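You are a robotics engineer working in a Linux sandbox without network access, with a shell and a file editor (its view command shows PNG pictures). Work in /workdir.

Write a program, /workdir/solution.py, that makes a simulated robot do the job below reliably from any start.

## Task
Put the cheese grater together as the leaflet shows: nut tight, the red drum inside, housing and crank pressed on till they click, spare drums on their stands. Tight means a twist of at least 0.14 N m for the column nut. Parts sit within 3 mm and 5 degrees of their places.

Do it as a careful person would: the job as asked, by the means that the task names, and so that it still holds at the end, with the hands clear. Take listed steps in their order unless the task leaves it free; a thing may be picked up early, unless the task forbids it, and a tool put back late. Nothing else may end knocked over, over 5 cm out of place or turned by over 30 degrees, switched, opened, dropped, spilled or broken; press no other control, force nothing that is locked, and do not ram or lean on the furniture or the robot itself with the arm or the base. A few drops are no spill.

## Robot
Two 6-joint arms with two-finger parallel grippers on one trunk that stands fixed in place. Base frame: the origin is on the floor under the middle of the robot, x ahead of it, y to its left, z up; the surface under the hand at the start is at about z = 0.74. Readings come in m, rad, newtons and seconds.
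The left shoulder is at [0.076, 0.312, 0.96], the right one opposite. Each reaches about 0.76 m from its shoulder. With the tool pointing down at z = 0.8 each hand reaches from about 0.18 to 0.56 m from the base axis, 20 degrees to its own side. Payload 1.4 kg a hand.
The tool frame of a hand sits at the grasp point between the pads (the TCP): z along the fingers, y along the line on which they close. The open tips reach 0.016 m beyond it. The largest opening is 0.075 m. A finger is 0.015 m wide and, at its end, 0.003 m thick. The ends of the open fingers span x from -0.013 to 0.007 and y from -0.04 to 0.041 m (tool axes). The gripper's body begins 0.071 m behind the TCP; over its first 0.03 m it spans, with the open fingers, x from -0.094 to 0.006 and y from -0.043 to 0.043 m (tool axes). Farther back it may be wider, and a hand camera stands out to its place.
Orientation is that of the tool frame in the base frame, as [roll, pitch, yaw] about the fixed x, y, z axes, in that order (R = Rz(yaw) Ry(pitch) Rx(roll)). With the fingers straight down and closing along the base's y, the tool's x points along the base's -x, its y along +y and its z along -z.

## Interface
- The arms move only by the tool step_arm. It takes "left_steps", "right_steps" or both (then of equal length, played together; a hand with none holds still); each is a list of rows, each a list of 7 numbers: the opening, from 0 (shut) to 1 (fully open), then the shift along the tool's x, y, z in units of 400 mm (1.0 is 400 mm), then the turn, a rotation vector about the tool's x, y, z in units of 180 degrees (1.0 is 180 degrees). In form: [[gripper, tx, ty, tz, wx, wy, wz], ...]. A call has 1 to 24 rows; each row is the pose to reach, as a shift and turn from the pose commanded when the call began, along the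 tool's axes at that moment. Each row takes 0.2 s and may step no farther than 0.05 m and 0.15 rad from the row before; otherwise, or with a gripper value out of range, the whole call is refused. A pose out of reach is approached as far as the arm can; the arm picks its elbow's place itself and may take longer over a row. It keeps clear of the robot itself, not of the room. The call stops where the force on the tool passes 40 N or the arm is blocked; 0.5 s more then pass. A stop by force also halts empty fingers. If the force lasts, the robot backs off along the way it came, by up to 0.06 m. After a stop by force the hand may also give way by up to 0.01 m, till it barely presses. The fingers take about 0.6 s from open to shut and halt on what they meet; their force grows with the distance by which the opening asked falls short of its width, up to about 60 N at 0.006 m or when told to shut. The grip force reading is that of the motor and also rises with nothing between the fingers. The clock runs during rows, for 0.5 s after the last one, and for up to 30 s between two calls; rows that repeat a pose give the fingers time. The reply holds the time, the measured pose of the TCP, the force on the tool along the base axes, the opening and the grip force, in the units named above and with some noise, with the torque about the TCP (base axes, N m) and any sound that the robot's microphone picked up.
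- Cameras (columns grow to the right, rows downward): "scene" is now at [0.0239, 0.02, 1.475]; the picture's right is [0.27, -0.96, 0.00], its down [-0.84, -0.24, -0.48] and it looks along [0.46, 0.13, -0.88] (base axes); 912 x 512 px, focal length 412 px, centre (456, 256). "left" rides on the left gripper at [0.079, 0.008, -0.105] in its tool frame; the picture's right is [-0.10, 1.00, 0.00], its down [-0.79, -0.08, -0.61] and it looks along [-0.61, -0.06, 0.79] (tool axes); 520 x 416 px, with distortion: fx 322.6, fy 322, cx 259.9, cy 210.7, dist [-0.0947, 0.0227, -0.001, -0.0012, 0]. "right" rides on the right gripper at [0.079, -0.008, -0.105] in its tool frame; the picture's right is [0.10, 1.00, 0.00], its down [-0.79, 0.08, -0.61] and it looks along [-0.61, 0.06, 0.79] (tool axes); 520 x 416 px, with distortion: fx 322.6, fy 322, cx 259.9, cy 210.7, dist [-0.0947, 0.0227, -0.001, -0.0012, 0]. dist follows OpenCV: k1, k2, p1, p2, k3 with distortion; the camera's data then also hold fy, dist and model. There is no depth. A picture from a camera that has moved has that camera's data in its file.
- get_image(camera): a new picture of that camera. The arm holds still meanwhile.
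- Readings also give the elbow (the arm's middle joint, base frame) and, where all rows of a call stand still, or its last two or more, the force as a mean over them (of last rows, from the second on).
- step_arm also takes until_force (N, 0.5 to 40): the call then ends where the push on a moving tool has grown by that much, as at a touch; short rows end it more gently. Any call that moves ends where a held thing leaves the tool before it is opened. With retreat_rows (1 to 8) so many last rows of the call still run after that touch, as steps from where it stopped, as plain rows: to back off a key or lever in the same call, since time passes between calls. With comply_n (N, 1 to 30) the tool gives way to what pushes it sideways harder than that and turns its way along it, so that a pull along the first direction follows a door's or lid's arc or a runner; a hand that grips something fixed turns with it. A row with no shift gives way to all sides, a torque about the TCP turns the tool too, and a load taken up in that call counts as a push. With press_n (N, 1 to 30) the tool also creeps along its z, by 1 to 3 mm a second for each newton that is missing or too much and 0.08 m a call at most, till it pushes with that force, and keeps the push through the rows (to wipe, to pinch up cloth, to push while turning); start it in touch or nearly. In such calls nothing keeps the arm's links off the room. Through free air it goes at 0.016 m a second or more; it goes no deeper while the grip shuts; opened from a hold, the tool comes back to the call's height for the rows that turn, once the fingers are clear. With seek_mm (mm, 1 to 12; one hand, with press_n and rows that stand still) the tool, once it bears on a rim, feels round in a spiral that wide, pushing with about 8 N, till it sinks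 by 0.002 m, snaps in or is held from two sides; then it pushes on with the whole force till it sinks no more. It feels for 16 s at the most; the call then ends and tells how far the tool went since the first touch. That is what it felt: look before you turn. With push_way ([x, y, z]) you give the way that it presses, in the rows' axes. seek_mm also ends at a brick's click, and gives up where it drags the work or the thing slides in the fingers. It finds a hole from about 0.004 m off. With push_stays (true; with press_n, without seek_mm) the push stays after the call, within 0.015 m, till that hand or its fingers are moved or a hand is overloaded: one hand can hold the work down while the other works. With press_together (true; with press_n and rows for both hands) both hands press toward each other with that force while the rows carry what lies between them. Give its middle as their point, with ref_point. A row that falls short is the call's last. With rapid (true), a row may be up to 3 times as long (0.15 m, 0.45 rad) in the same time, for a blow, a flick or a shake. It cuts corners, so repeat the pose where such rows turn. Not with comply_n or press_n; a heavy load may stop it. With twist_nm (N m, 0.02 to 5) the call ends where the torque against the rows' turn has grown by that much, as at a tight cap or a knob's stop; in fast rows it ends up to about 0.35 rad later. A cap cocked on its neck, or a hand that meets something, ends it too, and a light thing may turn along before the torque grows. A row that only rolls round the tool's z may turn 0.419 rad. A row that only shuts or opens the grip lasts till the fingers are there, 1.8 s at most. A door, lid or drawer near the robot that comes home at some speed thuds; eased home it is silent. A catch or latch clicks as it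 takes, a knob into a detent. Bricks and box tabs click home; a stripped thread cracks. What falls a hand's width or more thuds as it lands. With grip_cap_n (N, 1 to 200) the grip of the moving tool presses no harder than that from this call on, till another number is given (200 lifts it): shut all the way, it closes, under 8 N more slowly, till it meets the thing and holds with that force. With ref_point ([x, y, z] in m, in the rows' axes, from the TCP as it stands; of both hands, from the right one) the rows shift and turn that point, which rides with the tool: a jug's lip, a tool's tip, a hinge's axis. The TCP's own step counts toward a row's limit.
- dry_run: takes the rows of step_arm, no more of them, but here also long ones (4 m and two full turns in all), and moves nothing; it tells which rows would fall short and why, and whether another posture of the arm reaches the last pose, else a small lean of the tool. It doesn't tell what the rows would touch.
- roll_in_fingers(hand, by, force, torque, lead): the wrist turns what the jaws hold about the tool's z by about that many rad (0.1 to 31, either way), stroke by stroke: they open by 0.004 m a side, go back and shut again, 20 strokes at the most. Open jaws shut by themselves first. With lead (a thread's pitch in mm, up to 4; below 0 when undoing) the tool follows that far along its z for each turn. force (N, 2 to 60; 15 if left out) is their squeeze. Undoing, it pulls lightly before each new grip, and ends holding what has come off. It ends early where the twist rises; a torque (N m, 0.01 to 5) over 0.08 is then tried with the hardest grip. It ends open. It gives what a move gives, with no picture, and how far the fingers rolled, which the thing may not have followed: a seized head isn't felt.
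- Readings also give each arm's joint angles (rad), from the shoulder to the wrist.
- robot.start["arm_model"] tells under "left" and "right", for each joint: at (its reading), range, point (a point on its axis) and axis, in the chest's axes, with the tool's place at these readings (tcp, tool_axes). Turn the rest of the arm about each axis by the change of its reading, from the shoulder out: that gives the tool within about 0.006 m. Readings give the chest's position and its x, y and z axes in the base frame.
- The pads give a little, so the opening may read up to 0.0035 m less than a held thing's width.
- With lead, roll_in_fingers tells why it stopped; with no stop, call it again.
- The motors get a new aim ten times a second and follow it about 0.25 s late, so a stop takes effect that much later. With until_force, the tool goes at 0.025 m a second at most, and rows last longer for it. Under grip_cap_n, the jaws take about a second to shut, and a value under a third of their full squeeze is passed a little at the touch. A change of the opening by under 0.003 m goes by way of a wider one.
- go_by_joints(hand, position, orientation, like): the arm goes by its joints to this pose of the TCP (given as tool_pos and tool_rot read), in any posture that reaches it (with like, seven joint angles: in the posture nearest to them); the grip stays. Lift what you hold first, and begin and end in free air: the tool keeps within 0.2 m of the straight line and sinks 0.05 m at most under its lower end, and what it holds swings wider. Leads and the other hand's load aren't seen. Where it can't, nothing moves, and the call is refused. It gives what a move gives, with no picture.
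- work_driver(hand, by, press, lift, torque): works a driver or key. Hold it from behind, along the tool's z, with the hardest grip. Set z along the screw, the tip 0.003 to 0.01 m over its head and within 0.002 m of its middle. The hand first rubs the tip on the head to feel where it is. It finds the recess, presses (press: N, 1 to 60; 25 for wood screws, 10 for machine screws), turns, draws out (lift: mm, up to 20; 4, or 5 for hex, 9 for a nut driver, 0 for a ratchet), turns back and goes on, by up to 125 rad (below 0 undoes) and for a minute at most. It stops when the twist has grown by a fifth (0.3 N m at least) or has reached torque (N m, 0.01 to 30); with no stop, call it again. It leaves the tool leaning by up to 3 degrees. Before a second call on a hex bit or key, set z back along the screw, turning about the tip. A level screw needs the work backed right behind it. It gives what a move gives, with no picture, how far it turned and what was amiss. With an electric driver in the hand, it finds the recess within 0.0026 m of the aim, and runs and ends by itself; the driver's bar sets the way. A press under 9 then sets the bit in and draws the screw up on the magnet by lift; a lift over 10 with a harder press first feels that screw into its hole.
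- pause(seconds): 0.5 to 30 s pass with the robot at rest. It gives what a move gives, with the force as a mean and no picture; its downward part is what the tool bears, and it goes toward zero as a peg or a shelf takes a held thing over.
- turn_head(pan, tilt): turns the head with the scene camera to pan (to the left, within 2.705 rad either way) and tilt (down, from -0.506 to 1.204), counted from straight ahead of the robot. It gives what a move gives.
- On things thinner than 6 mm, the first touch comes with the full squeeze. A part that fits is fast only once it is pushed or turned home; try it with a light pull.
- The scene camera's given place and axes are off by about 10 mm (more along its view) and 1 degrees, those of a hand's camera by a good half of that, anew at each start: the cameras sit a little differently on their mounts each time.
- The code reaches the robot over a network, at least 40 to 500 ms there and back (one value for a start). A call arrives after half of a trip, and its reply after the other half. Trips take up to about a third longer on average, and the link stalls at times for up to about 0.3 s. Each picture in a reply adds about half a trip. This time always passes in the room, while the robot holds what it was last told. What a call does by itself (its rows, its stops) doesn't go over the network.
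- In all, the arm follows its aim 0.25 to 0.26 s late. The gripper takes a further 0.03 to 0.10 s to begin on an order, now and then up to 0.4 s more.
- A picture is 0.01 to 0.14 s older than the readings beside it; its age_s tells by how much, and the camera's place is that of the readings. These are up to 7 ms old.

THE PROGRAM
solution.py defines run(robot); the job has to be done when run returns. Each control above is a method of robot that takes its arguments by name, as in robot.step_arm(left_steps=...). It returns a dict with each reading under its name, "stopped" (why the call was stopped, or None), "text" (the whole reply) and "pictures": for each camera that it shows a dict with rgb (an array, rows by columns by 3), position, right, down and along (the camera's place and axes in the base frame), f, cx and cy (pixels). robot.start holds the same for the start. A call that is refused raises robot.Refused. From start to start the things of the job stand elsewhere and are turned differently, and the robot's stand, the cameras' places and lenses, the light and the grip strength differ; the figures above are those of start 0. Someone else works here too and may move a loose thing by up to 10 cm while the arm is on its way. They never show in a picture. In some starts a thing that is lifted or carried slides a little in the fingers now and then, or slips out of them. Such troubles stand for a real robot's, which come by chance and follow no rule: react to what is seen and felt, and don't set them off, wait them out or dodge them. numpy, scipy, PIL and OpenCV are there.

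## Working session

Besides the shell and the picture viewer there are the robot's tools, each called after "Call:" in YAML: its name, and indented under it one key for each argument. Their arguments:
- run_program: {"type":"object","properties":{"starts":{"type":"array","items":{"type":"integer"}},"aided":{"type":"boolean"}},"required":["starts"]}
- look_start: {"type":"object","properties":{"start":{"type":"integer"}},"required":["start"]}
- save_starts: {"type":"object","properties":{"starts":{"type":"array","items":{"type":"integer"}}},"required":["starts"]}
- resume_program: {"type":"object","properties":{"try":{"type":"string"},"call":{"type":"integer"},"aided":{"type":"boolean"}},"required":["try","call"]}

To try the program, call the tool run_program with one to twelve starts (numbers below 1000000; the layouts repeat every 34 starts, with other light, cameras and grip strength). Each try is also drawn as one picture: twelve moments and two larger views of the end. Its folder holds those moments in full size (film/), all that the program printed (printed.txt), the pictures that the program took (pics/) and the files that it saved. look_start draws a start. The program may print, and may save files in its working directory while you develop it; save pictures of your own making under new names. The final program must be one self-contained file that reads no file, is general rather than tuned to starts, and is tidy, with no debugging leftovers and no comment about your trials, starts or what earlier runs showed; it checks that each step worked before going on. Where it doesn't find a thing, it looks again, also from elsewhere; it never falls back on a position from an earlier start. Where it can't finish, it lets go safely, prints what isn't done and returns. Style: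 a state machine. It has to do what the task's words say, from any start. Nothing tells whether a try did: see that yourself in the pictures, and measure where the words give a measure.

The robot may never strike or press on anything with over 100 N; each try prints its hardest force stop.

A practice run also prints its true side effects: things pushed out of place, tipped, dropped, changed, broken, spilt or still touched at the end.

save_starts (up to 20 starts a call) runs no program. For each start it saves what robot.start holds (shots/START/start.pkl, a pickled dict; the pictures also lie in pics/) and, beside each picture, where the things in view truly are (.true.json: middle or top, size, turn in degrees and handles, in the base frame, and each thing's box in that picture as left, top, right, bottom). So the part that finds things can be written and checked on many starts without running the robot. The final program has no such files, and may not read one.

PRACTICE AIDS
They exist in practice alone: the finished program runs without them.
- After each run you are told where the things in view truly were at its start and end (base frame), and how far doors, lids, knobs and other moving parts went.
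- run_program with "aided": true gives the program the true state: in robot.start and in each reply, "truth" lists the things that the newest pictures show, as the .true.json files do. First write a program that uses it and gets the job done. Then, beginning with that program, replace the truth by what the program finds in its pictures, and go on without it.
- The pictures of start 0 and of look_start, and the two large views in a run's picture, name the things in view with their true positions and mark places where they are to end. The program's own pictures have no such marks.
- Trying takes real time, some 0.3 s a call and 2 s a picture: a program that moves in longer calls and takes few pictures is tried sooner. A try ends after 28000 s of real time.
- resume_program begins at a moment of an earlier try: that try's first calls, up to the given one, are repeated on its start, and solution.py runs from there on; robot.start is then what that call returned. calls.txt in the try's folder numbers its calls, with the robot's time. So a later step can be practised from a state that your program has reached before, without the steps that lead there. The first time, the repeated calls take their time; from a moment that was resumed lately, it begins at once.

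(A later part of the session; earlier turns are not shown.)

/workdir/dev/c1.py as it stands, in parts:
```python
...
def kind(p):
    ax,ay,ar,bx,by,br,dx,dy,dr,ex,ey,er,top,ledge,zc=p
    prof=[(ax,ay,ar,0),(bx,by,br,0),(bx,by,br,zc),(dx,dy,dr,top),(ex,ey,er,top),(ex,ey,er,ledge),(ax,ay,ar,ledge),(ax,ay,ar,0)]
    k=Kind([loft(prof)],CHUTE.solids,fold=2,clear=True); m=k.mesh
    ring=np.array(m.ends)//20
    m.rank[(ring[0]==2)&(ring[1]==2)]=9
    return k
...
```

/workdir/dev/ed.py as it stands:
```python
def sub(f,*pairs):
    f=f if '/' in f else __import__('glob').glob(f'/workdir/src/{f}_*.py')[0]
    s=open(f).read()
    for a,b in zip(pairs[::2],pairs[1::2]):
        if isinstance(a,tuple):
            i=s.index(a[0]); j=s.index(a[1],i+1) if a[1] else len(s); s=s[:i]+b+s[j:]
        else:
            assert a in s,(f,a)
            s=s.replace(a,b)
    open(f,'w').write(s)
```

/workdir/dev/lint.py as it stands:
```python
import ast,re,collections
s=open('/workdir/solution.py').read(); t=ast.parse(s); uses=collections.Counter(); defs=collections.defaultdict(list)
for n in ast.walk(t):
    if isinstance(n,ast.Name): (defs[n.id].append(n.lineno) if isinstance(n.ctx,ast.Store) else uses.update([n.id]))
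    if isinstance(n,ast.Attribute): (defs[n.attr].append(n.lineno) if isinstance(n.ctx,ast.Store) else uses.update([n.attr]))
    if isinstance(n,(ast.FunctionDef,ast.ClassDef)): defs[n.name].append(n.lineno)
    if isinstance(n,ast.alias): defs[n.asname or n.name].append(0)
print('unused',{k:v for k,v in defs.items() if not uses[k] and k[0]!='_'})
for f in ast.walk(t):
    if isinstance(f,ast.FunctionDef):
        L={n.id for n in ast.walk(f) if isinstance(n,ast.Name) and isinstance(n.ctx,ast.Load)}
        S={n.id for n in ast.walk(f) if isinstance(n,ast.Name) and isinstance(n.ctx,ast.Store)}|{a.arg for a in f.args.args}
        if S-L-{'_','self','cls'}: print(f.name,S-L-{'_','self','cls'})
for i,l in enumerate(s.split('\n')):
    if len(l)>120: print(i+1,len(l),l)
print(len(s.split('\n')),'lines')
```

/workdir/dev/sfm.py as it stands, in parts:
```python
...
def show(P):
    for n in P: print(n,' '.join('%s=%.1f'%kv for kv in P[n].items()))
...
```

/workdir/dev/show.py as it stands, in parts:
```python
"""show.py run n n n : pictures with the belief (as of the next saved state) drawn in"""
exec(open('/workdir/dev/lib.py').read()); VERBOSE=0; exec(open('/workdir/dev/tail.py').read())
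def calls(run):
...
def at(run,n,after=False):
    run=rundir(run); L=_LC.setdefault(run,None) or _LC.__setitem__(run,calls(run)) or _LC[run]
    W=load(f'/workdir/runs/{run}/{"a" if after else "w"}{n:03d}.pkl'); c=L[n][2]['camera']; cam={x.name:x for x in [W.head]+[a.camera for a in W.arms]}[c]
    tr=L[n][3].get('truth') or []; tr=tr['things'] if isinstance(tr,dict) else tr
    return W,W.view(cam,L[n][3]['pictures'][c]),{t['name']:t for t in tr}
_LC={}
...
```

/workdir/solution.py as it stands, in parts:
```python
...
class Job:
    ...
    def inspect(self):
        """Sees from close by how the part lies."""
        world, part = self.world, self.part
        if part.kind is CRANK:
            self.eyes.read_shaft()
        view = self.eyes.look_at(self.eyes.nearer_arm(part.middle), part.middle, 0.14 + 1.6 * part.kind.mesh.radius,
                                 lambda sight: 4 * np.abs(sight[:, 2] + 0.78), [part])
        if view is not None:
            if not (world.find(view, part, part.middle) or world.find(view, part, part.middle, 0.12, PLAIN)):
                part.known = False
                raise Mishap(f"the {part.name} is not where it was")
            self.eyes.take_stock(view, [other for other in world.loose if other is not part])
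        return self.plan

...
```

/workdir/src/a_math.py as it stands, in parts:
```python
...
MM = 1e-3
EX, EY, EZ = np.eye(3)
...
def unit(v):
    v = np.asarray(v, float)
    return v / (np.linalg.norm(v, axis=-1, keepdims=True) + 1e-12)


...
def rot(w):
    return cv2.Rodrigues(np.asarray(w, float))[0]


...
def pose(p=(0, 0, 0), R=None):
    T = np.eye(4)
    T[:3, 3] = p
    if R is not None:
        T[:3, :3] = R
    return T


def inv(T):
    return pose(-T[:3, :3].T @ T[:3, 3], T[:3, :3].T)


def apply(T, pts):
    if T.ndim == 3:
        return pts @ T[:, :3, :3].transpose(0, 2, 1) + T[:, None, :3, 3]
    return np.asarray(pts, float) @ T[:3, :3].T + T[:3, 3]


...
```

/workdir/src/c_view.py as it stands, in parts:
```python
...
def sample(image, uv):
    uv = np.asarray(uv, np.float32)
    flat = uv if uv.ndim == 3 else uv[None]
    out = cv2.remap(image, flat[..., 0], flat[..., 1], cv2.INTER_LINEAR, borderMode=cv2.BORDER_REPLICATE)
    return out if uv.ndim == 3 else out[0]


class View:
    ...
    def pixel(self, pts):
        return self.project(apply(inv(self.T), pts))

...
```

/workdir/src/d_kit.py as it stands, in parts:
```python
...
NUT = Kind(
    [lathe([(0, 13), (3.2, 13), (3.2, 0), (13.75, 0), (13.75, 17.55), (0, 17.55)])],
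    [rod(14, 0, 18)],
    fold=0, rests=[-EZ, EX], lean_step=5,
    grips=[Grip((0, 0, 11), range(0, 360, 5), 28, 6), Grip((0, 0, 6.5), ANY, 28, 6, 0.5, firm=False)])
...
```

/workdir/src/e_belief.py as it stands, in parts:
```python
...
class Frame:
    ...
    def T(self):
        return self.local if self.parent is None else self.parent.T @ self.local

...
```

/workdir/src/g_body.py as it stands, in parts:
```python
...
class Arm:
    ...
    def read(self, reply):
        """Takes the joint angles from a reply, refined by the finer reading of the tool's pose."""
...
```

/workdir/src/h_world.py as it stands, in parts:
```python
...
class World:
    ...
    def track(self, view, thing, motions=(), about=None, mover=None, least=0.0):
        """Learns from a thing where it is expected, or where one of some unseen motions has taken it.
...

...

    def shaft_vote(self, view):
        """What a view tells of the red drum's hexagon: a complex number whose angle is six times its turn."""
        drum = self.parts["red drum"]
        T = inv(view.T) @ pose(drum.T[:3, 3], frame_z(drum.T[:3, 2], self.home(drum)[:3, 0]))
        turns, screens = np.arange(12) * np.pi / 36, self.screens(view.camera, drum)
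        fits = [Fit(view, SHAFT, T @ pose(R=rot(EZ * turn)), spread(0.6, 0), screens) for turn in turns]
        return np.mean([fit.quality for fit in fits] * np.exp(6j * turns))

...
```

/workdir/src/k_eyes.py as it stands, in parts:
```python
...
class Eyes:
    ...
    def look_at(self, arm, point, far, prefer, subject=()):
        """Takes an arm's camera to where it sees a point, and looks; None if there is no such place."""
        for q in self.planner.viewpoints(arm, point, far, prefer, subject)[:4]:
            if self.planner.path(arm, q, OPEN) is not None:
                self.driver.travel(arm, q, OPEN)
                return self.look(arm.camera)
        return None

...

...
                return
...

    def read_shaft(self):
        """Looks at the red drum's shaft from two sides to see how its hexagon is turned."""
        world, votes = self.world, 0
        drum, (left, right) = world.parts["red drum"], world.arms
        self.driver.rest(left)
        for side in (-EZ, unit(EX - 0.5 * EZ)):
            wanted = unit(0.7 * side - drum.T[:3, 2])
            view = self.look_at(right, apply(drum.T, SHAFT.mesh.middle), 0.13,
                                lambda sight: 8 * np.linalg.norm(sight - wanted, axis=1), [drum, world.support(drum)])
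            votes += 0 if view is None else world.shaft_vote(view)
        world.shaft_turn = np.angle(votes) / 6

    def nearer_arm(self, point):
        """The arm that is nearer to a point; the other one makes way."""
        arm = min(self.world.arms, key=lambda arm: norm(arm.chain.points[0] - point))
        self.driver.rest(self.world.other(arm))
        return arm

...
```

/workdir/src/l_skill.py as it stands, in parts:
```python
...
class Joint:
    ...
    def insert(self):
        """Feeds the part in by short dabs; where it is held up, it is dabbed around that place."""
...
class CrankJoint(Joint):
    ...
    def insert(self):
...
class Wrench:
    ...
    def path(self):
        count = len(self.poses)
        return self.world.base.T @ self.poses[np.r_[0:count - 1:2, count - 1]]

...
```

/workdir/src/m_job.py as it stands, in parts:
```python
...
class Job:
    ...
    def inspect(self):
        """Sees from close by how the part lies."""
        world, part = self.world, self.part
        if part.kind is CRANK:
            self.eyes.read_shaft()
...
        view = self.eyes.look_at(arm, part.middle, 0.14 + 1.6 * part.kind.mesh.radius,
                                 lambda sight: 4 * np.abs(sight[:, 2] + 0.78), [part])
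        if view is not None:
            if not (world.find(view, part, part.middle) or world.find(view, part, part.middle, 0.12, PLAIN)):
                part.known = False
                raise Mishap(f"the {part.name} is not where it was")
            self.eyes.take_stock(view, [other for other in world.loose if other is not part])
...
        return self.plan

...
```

View /workdir/v/a.png

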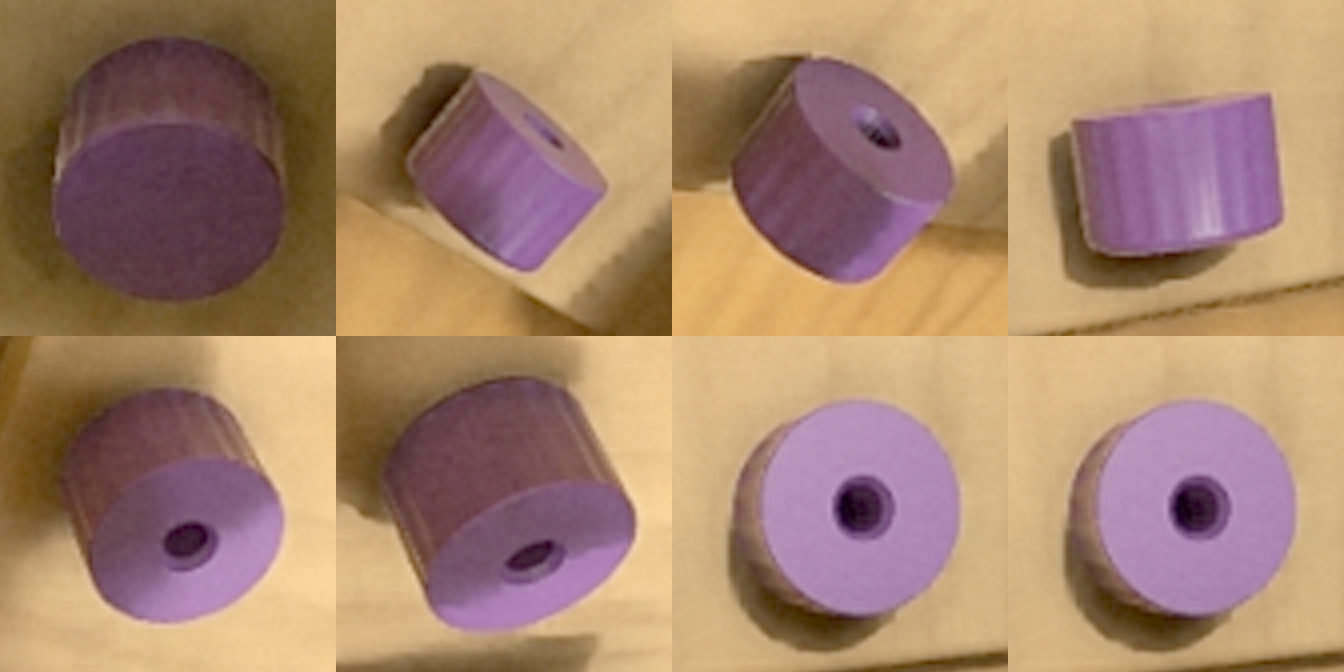

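```bash
cd /workdir && grep -c find_bore src/h_world.py; cat > /tmp/e.py <<'E'
import sys; sys.path.insert(0,'/workdir/dev')
from ed import sub
if 'find_bore' not in open('/workdir/src/h_world.py').read():
  sub('h','''    def shaft_vote(self, view):''','''    def find_bore(self, view):
        """The nut's outline is the same either way up; whether the face in sight has a dark middle settles it."""
        nut, ring = self.parts["nut"], np.array([rot(EZ * k * np.pi / 6) @ EX for k in range(12)])
        cap, cap_in_sight = 2 * NUT.mesh.middle, apply(inv(nut.T), view.T[:3, 3])[2] > 0
        inner, outer = (sample(view.tone, view.pixel(apply(nut.T, radius * MM * ring + cap * cap_in_sight)))[:, 0]
                        for radius in (1.5, 8))
        if (np.median(inner) < np.percentile(outer, 15) - 0.2) == cap_in_sight:
            nut.local = nut.local @ pose(cap, rot(EX * np.pi))

    def shaft_vote(self, view):''')
  sub('k','''    def read_shaft(self):''','''    def read_nut(self, arm, view):
        """Sees which way round the nut lies; where a view has it edge on, the arm takes another."""
        nut = self.world.parts["nut"]
        axis = nut.T[:3, 2]
        if abs(unit(nut.middle - view.T[:3, 3]) @ axis) < 0.5:
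            view = self.look_at(arm, nut.middle, 0.16, lambda sight: 8 * np.abs(np.abs(sight @ axis) - 0.75), [nut])
            if view is None or not self.world.track(view, nut):
                return
        self.world.find_bore(view)

    def read_shaft(self):''')
  sub('m','''        view = self.eyes.look_at(self.eyes.nearer_arm(part.middle), part.middle, 0.14 + 1.6 * part.kind.mesh.radius,
''','''        arm = self.eyes.nearer_arm(part.middle)
        view = self.eyes.look_at(arm, part.middle, 0.14 + 1.6 * part.kind.mesh.radius,
''','''if other is not part])
        return self.plan''','''if other is not part])
            if part.kind is NUT:
                self.eyes.read_nut(arm, view)
        return self.plan''')
E
python3 /tmp/e.py; cat > /tmp/t.py <<'E'
import sys; sys.argv=['x']
exec(open('/workdir/dev/show.py').read())
def dark(W,v):
    nut,ring=W.parts['nut'],np.array([rot(EZ*k*np.pi/6)@EX for k in range(12)]); c=apply(inv(nut.T),v.T[:3,3])[2]>0
    i,o=(sample(v.tone,v.pixel(apply(nut.T,r*MM*ring+2*NUT.mesh.middle*c)))[:,0] for r in (1.5,8)); return np.percentile(o,15)-np.median(i)
for n in (59,61,78,80,82):
    W,v,tr=at('043',n,True); print(n,'%.2f'%dark(W,v),end='; ')
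D=[]
for f in sorted(glob.glob('/workdir/runs/03[5-8]*/o.txt')+glob.glob('/workdir/runs/04[01]*/o.txt')):
    r=f.split('/')[-2]
    for n in [int(l.split()[1][1:]) for l in open(f) if 'plan nut' in l]:
        try: W,v,tr=at(r,n,True); D.append((round(float(dark(W,v)),2),r[-3:],n))
        except Exception as e: pass
    _LC.clear()
print('\n',len(D),sorted(D)[-6:])
E
timeout 560 python3 /tmp/t.py
```

```text
0
59 0.17; 61 0.38; 78 0.98; 80 0.66; 82 1.78; 
 58 [(-0.03, '215', 47), (-0.02, '104', 48), (-0.02, '213', 62), (-0.02, '347', 47), (-0.01, '204', 47), (0.0, '218', 46)]
```

```bash
cd /workdir && ls && ls src dev && wc -l src/*.py && tail -n 8 runs/043_start343/calls.txt && cat dev/e5.py && cat dev/mk.py
```

```text
dev
pics
runs
shots
solution.py
src
start0
v
dev:
bf.py
c1.py
c3.py
c4.py
c5.py
c6.py
calls.py
clean_039.py
cut.sh
e1.py
e2.py
e3.py
e4.py
e5.py
e6.py
e7.py
ed.py
fake.py
fr.py
geo.py
heads.pkl
hy.py
k0.py
leaf.pkl
leaf.py
lib.py
lint.py
mk.py
mont.py
pp.py
rd.py
rel.py
replay.py
seats.py
sfm.py
show.py
six.py
st.py
sum.py
sum.sh
t1.py
t10.py
t11.py
t12.py
t13.py
t14.py
t15.py
t16.py
t17.py
t2.py
t3.py
t4.py
t40.py
t41.py
t42.py
t43.py
t44.py
t45.py
t46.py
t47.py
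t48.py
t49.py
t5.py
t50.py
t51.py
t52.py
t53.py
t6.py
t7.py
t8.py
t9.py
tab.py
tail.py
tw.py
x0.py
x1.py
x2.py
zz.py

src:
a_math.py
b_shape.py
c_view.py
d_kit.py
e_belief.py
f_track.py
g_body.py
h_world.py
i_plan.py
j_move.py
k_eyes.py
l_skill.py
m_job.py
   198 src/a_math.py
   133 src/b_shape.py
   160 src/c_view.py
   164 src/d_kit.py
   171 src/e_belief.py
   139 src/f_track.py
   100 src/g_body.py
   400 src/h_world.py
   343 src/i_plan.py
   166 src/j_move.py
   133 src/k_eyes.py
   346 src/l_skill.py
   224 src/m_job.py
  2677 total
75 205.9 s step_arm
76 207.5 s step_arm
77 210.0 s step_arm
78 210.3 s get_image
79 212.4 s step_arm
80 212.7 s get_image
81 217.1 s step_arm
82 217.3 s get_image
def run(robot): drive(robot,lambda j,s:j.mishaps>=5)
"""mk.py [experiment file] [run dir, call]"""
import glob,sys,os
s=''.join(open(f).read() for f in sorted(glob.glob('/workdir/src/*.py')))
a=sys.argv[1:]
if a:
    s+='\nVERBOSE=%s\nRESUME=%r\n'%(os.environ.get('V','0'),(a[1],int(a[2])) if len(a)>1 else None)+open('/workdir/dev/tail.py').read()
    s+=open(a[0]).read() if a[0]!='-' else 'def run(robot): drive(robot)\n'
compile(s,'s','exec'); open('/workdir/solution.py','w').write(s)
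```

```bash
cd /workdir && ls runs/043_start343 | head -50; cat dev/tail.py; sed -n 40,80p dev/fake.py
```

```text
a044.pkl
a046.pkl
a050.pkl
a053.pkl
a059.pkl
a061.pkl
a063.pkl
a066.pkl
a070.pkl
a072.pkl
a078.pkl
a080.pkl
a082.pkl
calls.txt
film
film.png
log.pkl
o.txt
pics
printed.txt
s042.pkl
s044.pkl
s082.pkl
solution.py
w044.pkl
w046.pkl
w050.pkl
w053.pkl
w059.pkl
w061.pkl
w063.pkl
w066.pkl
w070.pkl
w072.pkl
w078.pkl
w080.pkl
w082.pkl

# ---- dev harness ----
import pickle, io, time, traceback, os, sys
np.set_printoptions(precision=1,suppress=True,linewidth=200)
_G=globals()
_TN={'base':'grater base','column':'grater column','nut':'column nut','green drum':'fine drum','blue drum':'medium drum','red drum':'coarse drum','housing':'grater housing','crank':'grater crank','chute':'feed chute','pusher':'food pusher','cup':'catch cup'}
_OUT=[None]
def say(*a):
    if _OUT[0] is None: _OUT[0]=open('o.txt','w')
    _OUT[0].write(' '.join(map(str,a))+'\n'); _OUT[0].flush()
def _named():
    d={k:v for k,v in _G.items() if isinstance(v,Kind) or (isinstance(v,type) and v.__module__==Kind.__module__)}
    for k,v in list(d.items()):
        if isinstance(v,Kind) and v in GRASPS: d['grasps '+k]=GRASPS[v]
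    return d
class _P(pickle.Pickler):
    def __init__(s,f): super().__init__(f); s.ids={id(v):k for k,v in _named().items()}
    def persistent_id(s,o): return 'robot' if isinstance(o,Rec) else s.ids.get(id(o))
def dump(o,path):
    with open(path,'wb') as f: _P(f).dump(o)
def load(path,robot=None):
    u=pickle.Unpickler(open(path,'rb')); d=_named(); d['robot']=robot
    class U(pickle.Unpickler):
        def persistent_load(s,k): return d[k]
    return U(open(path,'rb')).load()
class Rec:
    def __init__(s,r,n=0): s.r=r; s.start=r.start; s.Refused=r.Refused; s.n=n; s.f=open('log.pkl','wb'); s.truth={}; s.last=r.start; s.job=None; pickle.dump(('start',n,{},r.start),s.f)
    def after(s):
        if s.job and os.path.exists('w%03d.pkl'%s.n): dump(s.job.world,'a%03d.pkl'%s.n)
    def __getattr__(s,name):
        def f(**kw):
            s.after(); r=getattr(s.r,name)(**kw); s.n+=1
            pickle.dump((name,s.n,kw,r),s.f); s.f.flush()
            if name=='get_image':
                s.truth={t['name']:t for t in (r.get('truth') or [])} if not isinstance(r.get('truth'),dict) else {t['name']:t for t in r['truth']['things']}
                if s.job: dump(s.job.world,'w%03d.pkl'%s.n)
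                say('  #%d pic %s'%(s.n,kw['camera']))
            else:
                s.last=r
                notes=[l for l in r['text'].split('\n') if l and not l.startswith(('left_','right_','chest','head','clock','right joints','left joints','stop'))]
                if notes or r['stopped']: say('  #%d NOTE'%s.n,r['stopped'],notes)
            return r
        return f
def _hook(rec):
    tr,fit,find,settle=World.track,World.fit,World.find,Driver.settle
    def fit2(w,v,t,m,sl):
        r=fit(w,v,t,m,sl)
        if not sl.any(): _G['_FS']=[]
        _G['_FS'].append(((w.merit(v,t,r[0]) or r[0].quality-2)-.075*len(_G['_FS']),r[0])); _G['_FIT']=max(_G['_FS'],key=lambda p:p[0])[1]
        return r
    def terr(t):
        e=rec.truth.get(_TN.get(t.name)); return '' if e is None else 'err %s tilt %.1f/%d'%((t.middle-e['centre'])*1e3,np.arccos(np.clip(t.T[2,2],-1,1))/DEG,e['tilt'])
    def tr2(w,v,t,*a,**k):
        r=tr(w,v,t,*a,**k); f=_G['_FIT']
        if r is not None and (r is False or VERBOSE or t is rec.job.part): say('     %s %s q%.2f n%d s%.0f d%s %s'%(t.name,r,f.quality,f.contour.count,f.surprise(),np.r_[f.step[:3]*1e3,f.step[3:6]/DEG],terr(t)))
        return r
    def find2(w,v,t,*a,**k):
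        r=find(w,v,t,*a,**k); say('     find',t.name,r,'%.2f'%t.match,terr(t) if r else ''); return r
    def settle2(d,arm,T,*a,**k):
        n=rec.n; r=settle(d,arm,T,*a,**k); g=gap(arm.tool.T,T)
        if VERBOSE: say('  settle',rec.n-n,g[:3]*1e3,g[3:]/DEG,'drag',arm.drag.ravel()*1e3)
        return r
    adv,twist,height,glide=Joint.advance,Wrench.stroke,Wrench.stands_proud,Joint.push
    def adv2(j,*a,**k): adv(j,*a,**k); st(j,'to %.0f'%(a[0]*1e3))
    def twist2(w,*a):
        r=twist(w,*a); say('   twist %.2f'%r); return r
    def height2(w):
        r=height(w); say('   height %.1f'%w.world.misfit(w.nut)[0],r); tru('nut'); return r
    def glide2(j,f,r=0.):
        glide(j,f,r); st(j,'push %.0f roll %.0f'%(f[-1],np.ravel(r)[-1]/DEG))
    Joint.advance,Wrench.stroke,Wrench.stands_proud,Joint.push=adv2,twist2,height2,glide2
    rub=Joint.rub
    def rub2(j): rub(j); st(j,'rub')
    Joint.rub=rub2
    ih=Job.is_home
    def ih2(job):
        p=job.part; say('   misfit %.1f mm %.1f deg'%job.world.misfit(p),'in base',(inv(job.world.base.T)@p.T)[:3,3]*1e3); tru(p.name,'base'); return ih(job)
    Job.is_home=ih2
    sv=World.shaft_vote
    def sv2(w,v):
        z=sv(w,v); say('   shaft vote %.3f %.1f'%(abs(z),np.angle(z)/6/DEG)); return z
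    World.shaft_vote=sv2
    _G['print']=lambda *a: say('PRINT',*a)
    World.track,World.fit,World.find,Driver.settle=tr2,fit2,find2,settle2
def drive(robot,stop=None):
    rec=Rec(robot,RESUME[1] if RESUME else 0); _hook(rec); _G['REC']=rec
    if RESUME:
        job,name=load('/workdir/runs/%s/s%03d.pkl'%RESUME,rec); state=getattr(job,name)
    else: job=Job(rec); state=job.survey
    rec.job=job; t0=time.time()
    try:
        while state:
            dump((job,state.__name__),'s%03d.pkl'%rec.n)
            say('== #%d t=%.0f real=%.0f mem=%d,cpu=%.0f %s %s'%(rec.n,rec.last.get('clock',0),time.time()-t0,__import__('resource').getrusage(0).ru_maxrss>>10,time.process_time(),state.__name__,job.part.name if job.part else ''))
            if stop and stop(job,state): break
            name=state.__name__; state=job.step(state) if hasattr(job,'step') else state()
            if name=='plan' and job.transfer: t=job.transfer; say('   plan',t.arm.hand,'tilt %.0f'%(np.arccos(-(job.part.T@t.grasp)[2,2])/DEG),'at',t.grasp[:3,3]*1e3,'w',t.width,'seat',t.target.seat,'cost %.1f'%t.cost)
    except Exception: say(traceback.format_exc())
    rec.after(); return job
def st(j,tag):
    a=j.arm; o=[j.height()]; d=gap(j.support.T@j.goal,j.part.T); say('   >',tag,'#%d'%REC.n,'h %.1f'%(o[0]*1e3),d[:3]*1e3,d[3:]/DEG,'F',REC.last[a.hand+'_ft_force'],'w',a.width,*([] if not getattr(j,'prop',None) else ['P',gap(j.prop.hand_at(0),j.prop.arm.tool.T)[:3]*1e3,REC.last[j.prop.arm.hand+'_ft_force']]))
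def tru(*ns):
    for n in ns:
        e=REC.truth.get(_TN[n])
        if e: say('   truth',n,e['centre'],e['yaw'],e['tilt'])
            if a.load is not None and s.w[h] and s.rng.random()<CHAOS/2: s.w[h]=0; stopped='the held thing left the tool'; DROPPED.add(a.load.name)
        s.pressing=False
        return s.reply(stopped)
class V:
    def __init__(s,c): s.camera=c; s.T=c.T
DROPPED=set()
def look(e,c): e.robot.get_image(camera=c.name); return V(c)
def find(w,v,t,near=None,reach=0,least=0):
    o={**F.W.parts,'base':F.W.base,'board':F.W.board,'leaflet':F.W.leaflet}[t.name]
    if not o.known: o.put(None,o.kind.laid(np.eye(3),F.W.base.T[:3,3]+[-.1,.48,0],TABLE),spread(0,0)); o.known=True
    if t.name in KIT and F.rng.random()<CHAOS: return False
    if not t.known or t.name in DROPPED: t.put(None,o.T,spread(0,0)); DROPPED.discard(t.name)
    t.known=True; t.match=1.; return True
def track(w,v,t,*a,**k):
    if t.kind is NUT and t.parent is w.base: t.local=w.seat(t)
    if t.name in KIT and t.parent is None and w.misfit(t)[0]<12: t.local=shifted(t.T,(w.support(t).T@w.seat(t))[:3,3]-t.T[:3,3])
    return F.rng.random()>CHAOS and t.name not in DROPPED
World.track_load=lambda w,v,a: track(w,v,a.load); World.shaft_vote=lambda w,v: np.exp(6j*F.rng.random()); Eyes.look=look; World.find=find; World.track=track; World.missing=lambda w,v,t: not track(w,v,t); World.track_fitted=track; World.find_fixtures=lambda w,v: all([find(w,v,t) for t in (w.base,w.board,w.leaflet)])
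dump=lambda *a:None
def _hook(rec): _G['print']=lambda *a: say('PRINT',*a)
import builtins
for n in eval(sys.argv[1]):
    os.makedirs(f'/tmp/f/{n}',exist_ok=True); os.chdir(f'/tmp/f/{n}'); _OUT[0]=None; F=Fake(n); t=time.time(); run(F); o=open('o.txt').read().split('\n')
    builtins.print(n,'t=%.0f calls %d cpu %.0f'%(F.t,REC.n,time.time()-t),[p.name for p in REC.job.world.parts.values() if not p.seated],[l[:110] for l in o if 'PRINT' in l or 'Error' in l or 'reach' in l][-6:],flush=True)
```

```bash
cd /workdir && python3 dev/mk.py dev/e5.py 043_start343 82 && cat src/m_job.py src/k_eyes.py; head -n 5 runs/043_start343/calls.txt
```

```text
# ----------------------------------------------------------------------------
# The job
# ----------------------------------------------------------------------------

class Job:
    """The state machine. Each state is a method that returns the next one, or None at the end."""

    MOST_MISHAPS, MOST_REVIEWS = 7, 3

    def __init__(self, robot):
        self.world = World(robot.start)
        self.planner = Planner(self.world)
        self.driver = Driver(robot, self.world, self.planner)
        self.eyes = Eyes(robot, self.world, self.planner, self.driver)
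        self.fitter = Fitter(self.world, self.planner, self.driver, self.eyes)
        self.part = self.transfer = self.joint = None
        self.mishaps = self.reviews = 0
        self.shunned, self.tight = [], False

    def step(self, state):
        try:
            return state()
        except (Mishap, np.linalg.LinAlgError) as mishap:
            return self.retry(self.recover, mishap)

    def retry(self, state, trouble):
        print(f"Trouble: {trouble}.")
        self.mishaps += 1
        return state if self.mishaps <= self.MOST_MISHAPS else self.finish

    def survey(self):
        """Finds the base and the parts with the head's camera."""
        self.driver.park()
        for pan, tilt in ((0.0, 1.1), (0.25, 0.95), (-0.25, 0.95), (0.0, 1.2)):
            self.eyes.turn_head(pan, tilt)
            view = self.eyes.look(self.world.head)
            if self.world.find_fixtures(view):
                self.eyes.survey_parts(view)
                return self.calibrate
        raise Mishap("the base is nowhere to be seen")

    def calibrate(self):
        world = self.world
        for arm in world.arms:
            self.driver.rest(world.other(arm))
            self.eyes.calibrate(arm)
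        self.eyes.sweep(world.loose)
        world.clutter = np.array([world.parts[name].middle[:2] for name in ("red drum", "crank")])
        return self.choose

    def choose(self):
        """Takes up the leaflet's next step."""
        self.part = next((part for part in self.world.parts.values() if not part.seated), None)
        self.mishaps, self.shunned, self.driver.latched = 0, [], False
        if self.part is None:
            return self.review
        return self.inspect if self.part.known and self.eyes.all_in_place() else self.search

    def search(self):
        """Looks for the part with the head, and then with the hands: where it seems to be, where it was, all over."""
        part = self.part
        last = [np.r_[part.middle[:2], TABLE + 0.03]] if part.match else []
        self.eyes.survey_parts(self.eyes.overview())
        if self.mishaps:
            part.match = min(part.match, FAINT)
        self.eyes.sweep([part], [part.middle] * part.known + last)
        if not part.known:
            raise Mishap(f"the {part.name} is nowhere to be seen")
        return self.inspect

    def inspect(self):
        """Sees from close by how the part lies."""
        world, part = self.world, self.part
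        if part.kind is CRANK:
            self.eyes.read_shaft()
        arm = self.eyes.nearer_arm(part.middle)
        view = self.eyes.look_at(arm, part.middle, 0.14 + 1.6 * part.kind.mesh.radius,
                                 lambda sight: 4 * np.abs(sight[:, 2] + 0.78), [part])
        if view is not None:
            if not (world.find(view, part, part.middle) or world.find(view, part, part.middle, 0.12, PLAIN)):
                part.known = False
                raise Mishap(f"the {part.name} is not where it was")
            self.eyes.take_stock(view, [other for other in world.loose if other is not part])
            if part.kind is NUT:
                self.eyes.read_nut(arm, view)
        return self.plan

    def plan(self):
        transfer = self.planner.transfer(self.part, self.shunned)
        if transfer is None or len(self.shunned) > 2 * self.MOST_MISHAPS:
            self.part.known = False
            raise Mishap(f"no hand can take the {self.part.name} to its place")
        self.transfer = transfer
        return self.pick

    def pick(self):
        self.driver.rest(self.world.other(self.transfer.arm))
        if not self.fitter.approach(self.part, self.transfer):
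            raise Mishap(f"the {self.part.name} is not where it was")
        self.shunned.append((self.transfer.arm, self.transfer.family))
        self.fitter.grasp(self.part, self.transfer)
        return self.carry

    def carry(self):
        """Takes the part to its seat, or to a stopover from which it can be taken there."""
        world, part, arm, target = self.world, self.part, self.transfer.arm, self.transfer.target
        joint = CrankJoint if part.kind is CRANK else Joint
        if world.engaged(part):
            self.joint = joint(self.fitter, arm, world.nearest_home(part))
            return self.fit
        self.fitter.lift(arm)
        for _ in range(2 * target.seat):
            goal = self.planner.placing(arm, self.planner.seats(part))
            if goal is not None:
                self.joint = joint(self.fitter, arm, shifted(goal, KIT[part.name].short * world.way(part)))
                if self.joint.bring():
                    return self.fit
        self.joint = None
        self.fitter.set_down(arm, None if target.seat else target)
        return self.inspect

    def fit(self):
        self.joint.fit()
        self.joint = None
        return self.last_touch(self.verify)

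    def last_touch(self, otherwise):
        """The state that takes the part home once the hand has let go of it, if it needs one."""
        return {"nut": self.tighten, "red drum": self.push_home}.get(self.part.name, otherwise)

    def tighten(self):
        wrench = Wrench(self.fitter, self.part)
        wrench.tighten()
        self.tight = True
        self.fitter.back_off(wrench.arm)
        return self.verify

    def push_home(self):
        prop = Prop(self.fitter, self.world.arms[0])
        prop.bring()
        prop.push(Prop.LIGHT + min(self.mishaps, 3))
        prop.leave()
        self.part.local = self.world.nearest_home(self.part)
        self.part.loosen(spread(np.array([0.5, 0.5, 2]), 0.5), self.part.T)
        return self.verify

    def is_home(self):
        """Whether the part is at its place; one that has been fitted anew gets the benefit of the cameras' doubt."""
        step, (shift, turn) = KIT[self.part.name], self.world.misfit(self.part)
        near = shift < 2.6 + 0.3 * min(self.mishaps, 3)
        if self.part.kind is NUT:
            return near and self.tight and self.world.short(self.part) < Wrench.PROUD
        return near and turn < (2.5 if step.rub else 4) and (self.driver.latched or not step.catch)

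    def verify(self):
        """Looks, from several sides if need be, whether the part is at its place."""
        world, part, arm, seen = self.world, self.part, self.transfer.arm, False
        for attempt in range(3):
            view = self.eyes.look_again(arm, part) if attempt else self.eyes.look(arm.camera)
            if view is not None and world.track_fitted(view, part):
                seen = True
                if self.is_home():
                    world.fix(part)
                    return self.choose
        if not seen:
            part.known = False
            raise Mishap(f"the {part.name} is not seen at its place")
        nearly = world.engaged(part) and world.misfit(part)[0] < 20
        return self.retry(self.last_touch(self.plan) if nearly else self.plan, f"the {part.name} is not home")

    def review(self):
        """Clears the hands away and checks that the parts which merely stand there still do."""
        world, view = self.world, self.eyes.overview()
        self.reviews += 1
        for part in (world.parts[name] for name in ("green drum", "blue drum", "pusher", "cup")):
            if self.reviews < self.MOST_REVIEWS and world.track(view, part, [spread(2, 1)], pose(part.middle)) is False:
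                self.part, part.seated = part, False
                part.ride_on(None)
                return self.verify
        return self.finish

    def free_hands(self):
        """A part that is held is left in its seat if it has entered that, and else put down."""
        joint, self.joint = self.joint, None
        for arm in sorted(self.world.arms, key=lambda arm: arm.load is None):
            if arm.load is not None:
                self.driver.grip(arm, 0.0)
            if arm.holding and not (joint and joint.entered()):
                if joint and joint.near():
                    joint.withdraw()
                if self.eyes.base_lost:
                    self.eyes.overview()
                self.fitter.set_down(arm)
            elif arm.load is not None or arm.opening == 0 or self.planner.hemmed_in(arm):
                self.fitter.let_go(arm)

    def recover(self):
        world, part = self.world, self.part
        self.free_hands()
        if part is None:
            return self.calibrate if world.base.known else self.survey
        if self.eyes.base_lost:
            self.eyes.overview()
        if part.known and world.misfit(part)[0] < KIT[part.name].stroke / MM + 8:
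            return self.verify
        return self.search

    def finish(self):
        for step in (self.free_hands, self.driver.park):
            try:
                step()
            except Mishap as mishap:
                print(f"Trouble: {mishap}.")
        missing = [part.name for part in self.world.parts.values() if not part.seated]
        print("Not done: " + ", ".join(missing) + "." if missing else "The grater is assembled.")


def run(robot):
    job = Job(robot)
    state = job.survey
    while state is not None:
        state = job.step(state)


# ----------------------------------------------------------------------------
# Looking
# ----------------------------------------------------------------------------

class Eyes:
    """Takes pictures, moving the head or a hand to do so, and learns from them."""

    def __init__(self, robot, world, planner, driver):
        self.robot, self.world, self.planner, self.driver = robot, world, planner, driver
        self.head_moved, self.base_lost = True, False

    def turn_head(self, pan, tilt):
        self.driver.call("turn_head", pan=pan, tilt=tilt)
        self.head_moved = True

    def look(self, camera):
        """A new view, with the camera placed by the fixed things in it."""
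        world = self.world
        picture = self.robot.get_image(camera=camera.name)["pictures"][camera.name]
        if camera is world.head and self.head_moved:
            world.aim_head(picture)
            self.head_moved = False
        view = world.view(camera, picture)
        if camera is world.head:
            world.track(view, world.deck)
        if world.base.known:
            self.follow_base(view)
            world.track(view, world.board)
            world.balance(view)
            world.follow_crank(view)
            for part in world.parts.values():
                if part.seated:
                    world.track(view, part)
        return view

    def follow_base(self, view):
        """Where a view misses the base, the head looks for it; work on it cannot go on if it has been moved far."""
        world, before = self.world, self.world.base.middle
        self.base_lost = world.track_base(view, FAIR) is False
        if self.base_lost and view.camera is world.head:
            self.base_lost = not world.find_base(view, before)
        elif self.base_lost:
            self.look(world.head)
            if self.base_lost or norm(world.base.middle - before) > 0.015:
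                raise Mishap("the base is not where it was")
            world.track_base(view)

    def overview(self):
        """Clears the arms away and looks with the head."""
        self.driver.park()
        return self.look(self.world.head)

    def look_at(self, arm, point, far, prefer, subject=()):
        """Takes an arm's camera to where it sees a point, and looks; None if there is no such place."""
        for q in self.planner.viewpoints(arm, point, far, prefer, subject)[:4]:
            if self.planner.path(arm, q, OPEN) is not None:
                self.driver.travel(arm, q, OPEN)
                return self.look(arm.camera)
        return None

    def look_again(self, arm, part):
        """Looks at a part from another side than the arm's camera is on."""
        last, subject = unit(part.middle - arm.camera.T[:3, 3]), [part, self.world.support(part)]
        return self.look_at(arm, part.middle, 0.2, lambda sight: 6 * np.abs(sight @ last - 0.5), subject)

    def all_in_place(self):
        """Whether the head sees the base and the loose parts, as far as they are in sight, where they were."""
        world, view = self.world, self.look(self.world.head)
        return not self.base_lost and not any(world.missing(view, part) for part in world.loose if part.known)

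    def survey_parts(self, view):
        """Checks the loose parts in the head's view, and searches it for those that are not where they were."""
        world = self.world
        for part in [part for part in world.loose if not part.known or world.missing(view, part)]:
            part.known = part.known and world.find(view, part, part.middle, 0.12)
            if not part.plainly_seen:
                world.find(view, part, least=part.match if part.known else FAINT)

    def take_stock(self, view, parts):
        """Sees from a hand's view how some loose parts lie, as far as they are in sight."""
        for part in parts:
            if part.known and self.world.track(view, part) is False:
                self.world.find(view, part, part.middle, 0.12, PLAIN)

    def sweep(self, wanted, first=()):
        """Looks at some points, and then along the table, with the hands till each wanted part is plainly seen."""
        spots = [(x, -0.04, 0.03) for x in (0.15, 0.36, 0.0, -0.15, -0.36, -0.52, 0.52)]
        for point in [*first, *apply(self.world.board.T, spots)]:
            wanted = [part for part in wanted if not part.plainly_seen]
            if not wanted:
                return
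            view = self.look_at(self.nearer_arm(point), point, 0.3, lambda sight: 4 * np.abs(sight[:, 2] + 0.85))
            if view is not None:
                self.take_stock(view, self.world.loose)
                for part in wanted:
                    self.world.find(view, part, least=part.match if part.known else FAINT)

    def read_nut(self, arm, view):
        """Sees which way round the nut lies; where a view has it edge on, the arm takes another."""
        nut = self.world.parts["nut"]
        axis = nut.T[:3, 2]
        if abs(unit(nut.middle - view.T[:3, 3]) @ axis) < 0.5:
            view = self.look_at(arm, nut.middle, 0.16, lambda sight: 8 * np.abs(np.abs(sight @ axis) - 0.75), [nut])
            if view is None or not self.world.track(view, nut):
                return
        self.world.find_bore(view)

    def read_shaft(self):
        """Looks at the red drum's shaft from two sides to see how its hexagon is turned."""
        world, votes = self.world, 0
        drum, (left, right) = world.parts["red drum"], world.arms
        self.driver.rest(left)
        for side in (-EZ, unit(EX - 0.5 * EZ)):
            wanted = unit(0.7 * side - drum.T[:3, 2])
            view = self.look_at(right, apply(drum.T, SHAFT.mesh.middle), 0.13,
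                                lambda sight: 8 * np.linalg.norm(sight - wanted, axis=1), [drum, world.support(drum)])
            votes += 0 if view is None else world.shaft_vote(view)
        world.shaft_turn = np.angle(votes) / 6

    def nearer_arm(self, point):
        """The arm that is nearer to a point; the other one makes way."""
        arm = min(self.world.arms, key=lambda arm: norm(arm.chain.points[0] - point))
        self.driver.rest(self.world.other(arm))
        return arm

    def calibrate(self, arm):
        """Looks at the base from several sides, which tells where the hand and its camera truly are."""
        base, inward = self.world.base, -np.sign(arm.chain.points[0, 1])
        for far, heading, dip in ((0.3, 40, 60), (0.22, 10, 40), (0.2, 85, 45), (0.18, 45, 75)):
            wanted = rot(EZ * inward * heading * DEG) @ rot(EY * dip * DEG) @ EX
            self.look_at(arm, base.middle, far, lambda sight: 6 * np.linalg.norm(sight - wanted, axis=1), [base])
1 0.9 s go_by_joints
2 1.9 s go_by_joints
3 5.3 s step_arm
4 6.6 s turn_head
5 6.9 s get_image
```

Call:
resume_program:
  try: "043_start343"
  call: 82
  aided: true

```text
start 343: the program ran to its end; ended at 1032 s after 330 calls; force stops 0; side effects: none; picture: runs/044_start343/film.png
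truly, at the start (base frame, m): grater column middle [0.285, -0.411, 0.795], turned -93.0 degrees; coarse drum middle [0.307, 0.232, 0.784], turned 25.0 degrees; fine drum middle [0.298, 0.379, 0.802], turned -46.0 degrees; medium drum middle [0.489, 0.251, 0.802], turned 16.0 degrees; feed chute middle [0.454, -0.257, 0.779], turned 64.0 degrees; food pusher middle [0.262, 0.079, 0.793], turned -164.0 degrees; catch cup middle [0.446, 0.432, 0.778], turned -72.0 degrees; column nut middle [0.303, -0.006, 0.761], turned 135.0 degrees; grater housing middle [0.438, -0.376, 0.801], turned -4.0 degrees; grater crank middle [0.299, -0.216, 0.763], turned 0.0 degrees; green napkin middle [0.35, 0.683, 0.76], its own corners [[0.371, 0.668, 0.74], [0.333, 0.562, 0.741], [0.396, 0.643, 0.751], [0.332, 0.827, 0.741]], 18% lying open; red striped towel middle [0.605, 0.632, 0.759], its own corners [[0.58, 0.719, 0.753], [0.514, 0.599, 0.741], [0.592, 0.523, 0.742], [0.778, 0.671, 0.742]], 31% lying open
truly, at the end (base frame, m): grater column middle [0.455, -0.043, 0.809], turned -91.0 degrees; coarse drum middle [0.414, -0.047, 0.883], turned 179.0 degrees; fine drum middle [0.495, 0.107, 0.816], turned -57.0 degrees; medium drum middle [0.495, 0.038, 0.816], turned 142.0 degrees; feed chute middle [0.414, -0.042, 0.946], turned 89.0 degrees; food pusher middle [0.414, -0.042, 0.955], turned 90.0 degrees; catch cup middle [0.414, 0.036, 0.793], turned -107.0 degrees; column nut middle [0.496, -0.044, 0.781], turned -148.0 degrees; grater housing middle [0.414, -0.045, 0.881], turned -90.0 degrees; grater crank middle [0.416, -0.111, 0.856], turned -6.0 degrees; green napkin middle [0.35, 0.683, 0.76], its own corners [[0.371, 0.668, 0.74], [0.333, 0.562, 0.741], [0.396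, 0.643, 0.751], [0.332, 0.827, 0.741]], 18% lying open
```

```bash
cd /workdir; grep -E "^==|PRINT|twist|height|plan " runs/044_start343/o.txt | head -70; python3 dev/mk.py; python3 dev/lint.py; wc -l solution.py; cp solution.py dev/clean_045.py
```

```text
== #82 t=217 real=0 mem=93,cpu=5 inspect nut
== #84 t=220 real=5 mem=126,cpu=7 plan nut
   plan right tilt 47 at [6.9 4.  0.3] w 0.028 seat False cost 8.5
== #84 t=220 real=33 mem=149,cpu=35 pick nut
== #88 t=257 real=54 mem=149,cpu=35 carry nut
== #96 t=270 real=71 mem=149,cpu=37 inspect nut
== #100 t=280 real=79 mem=149,cpu=39 plan nut
   plan right tilt 37 at [-8.7  1.5 15.8] w 0.028 seat True cost 2.2
== #100 t=280 real=81 mem=149,cpu=40 pick nut
== #104 t=290 real=87 mem=149,cpu=41 carry nut
== #108 t=298 real=98 mem=149,cpu=42 fit nut
== #126 t=327 real=134 mem=186,cpu=46 tighten nut
   height 6.1 True
   twist 0.09
   twist 0.03
   twist 0.06
   height 5.0 True
   twist 0.06
   twist 0.05
   twist 0.08
   height 4.1 True
   twist 0.06
   twist 0.05
   twist 0.06
   height 3.3 True
   twist 0.06
   twist 0.07
   twist 0.08
   height 2.4 True
   twist 0.11
   twist 0.07
   twist 0.02
   height 1.5 False
   twist 0.08
   twist 0.00
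   twist 0.06
   height 0.7 False
   twist 0.03
   twist 0.05
   twist 0.03
   height 0.2 False
   twist 0.38
   height 0.5 False
   twist 0.39
   twist 0.52
   twist 0.42
== #194 t=571 real=392 mem=186,cpu=55 verify nut
== #195 t=571 real=394 mem=186,cpu=56 choose nut
== #196 t=571 real=395 mem=186,cpu=56 inspect green drum
== #199 t=582 real=403 mem=186,cpu=58 plan green drum
   plan left tilt 1 at [ 0.  -2.4 60. ] w 0.052000000000000005 seat True cost 0.0
== #199 t=582 real=403 mem=186,cpu=58 pick green drum
== #203 t=593 real=411 mem=186,cpu=59 carry green drum
== #207 t=600 real=421 mem=186,cpu=62 fit green drum
== #212 t=610 real=431 mem=186,cpu=63 verify green drum
== #213 t=610 real=434 mem=186,cpu=65 choose green drum
== #214 t=610 real=436 mem=186,cpu=65 search blue drum
== #217 t=619 real=444 mem=206,cpu=69 inspect blue drum
== #219 t=627 real=451 mem=206,cpu=72 plan blue drum
   plan left tilt 10 at [ 0.4 -1.6 60.4] w 0.052000000000000005 seat True cost 0.3
== #219 t=627 real=452 mem=206,cpu=72 pick blue drum
== #223 t=638 real=460 mem=206,cpu=72 carry blue drum
== #228 t=650 real=480 mem=206,cpu=75 fit blue drum
== #233 t=660 real=492 mem=206,cpu=76 verify blue drum
== #234 t=660 real=494 mem=206,cpu=78 choose blue drum
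== #235 t=660 real=496 mem=206,cpu=79 inspect housing
== #239 t=674 real=510 mem=206,cpu=86 plan housing
   plan right tilt 20 at [ -2.5  -4.4 102. ] w 0.05 seat True cost 0.9
== #239 t=674 real=510 mem=206,cpu=86 pick housing
== #243 t=690 real=518 mem=206,cpu=87 carry housing
unused {}
2678 lines
2677 solution.py
```

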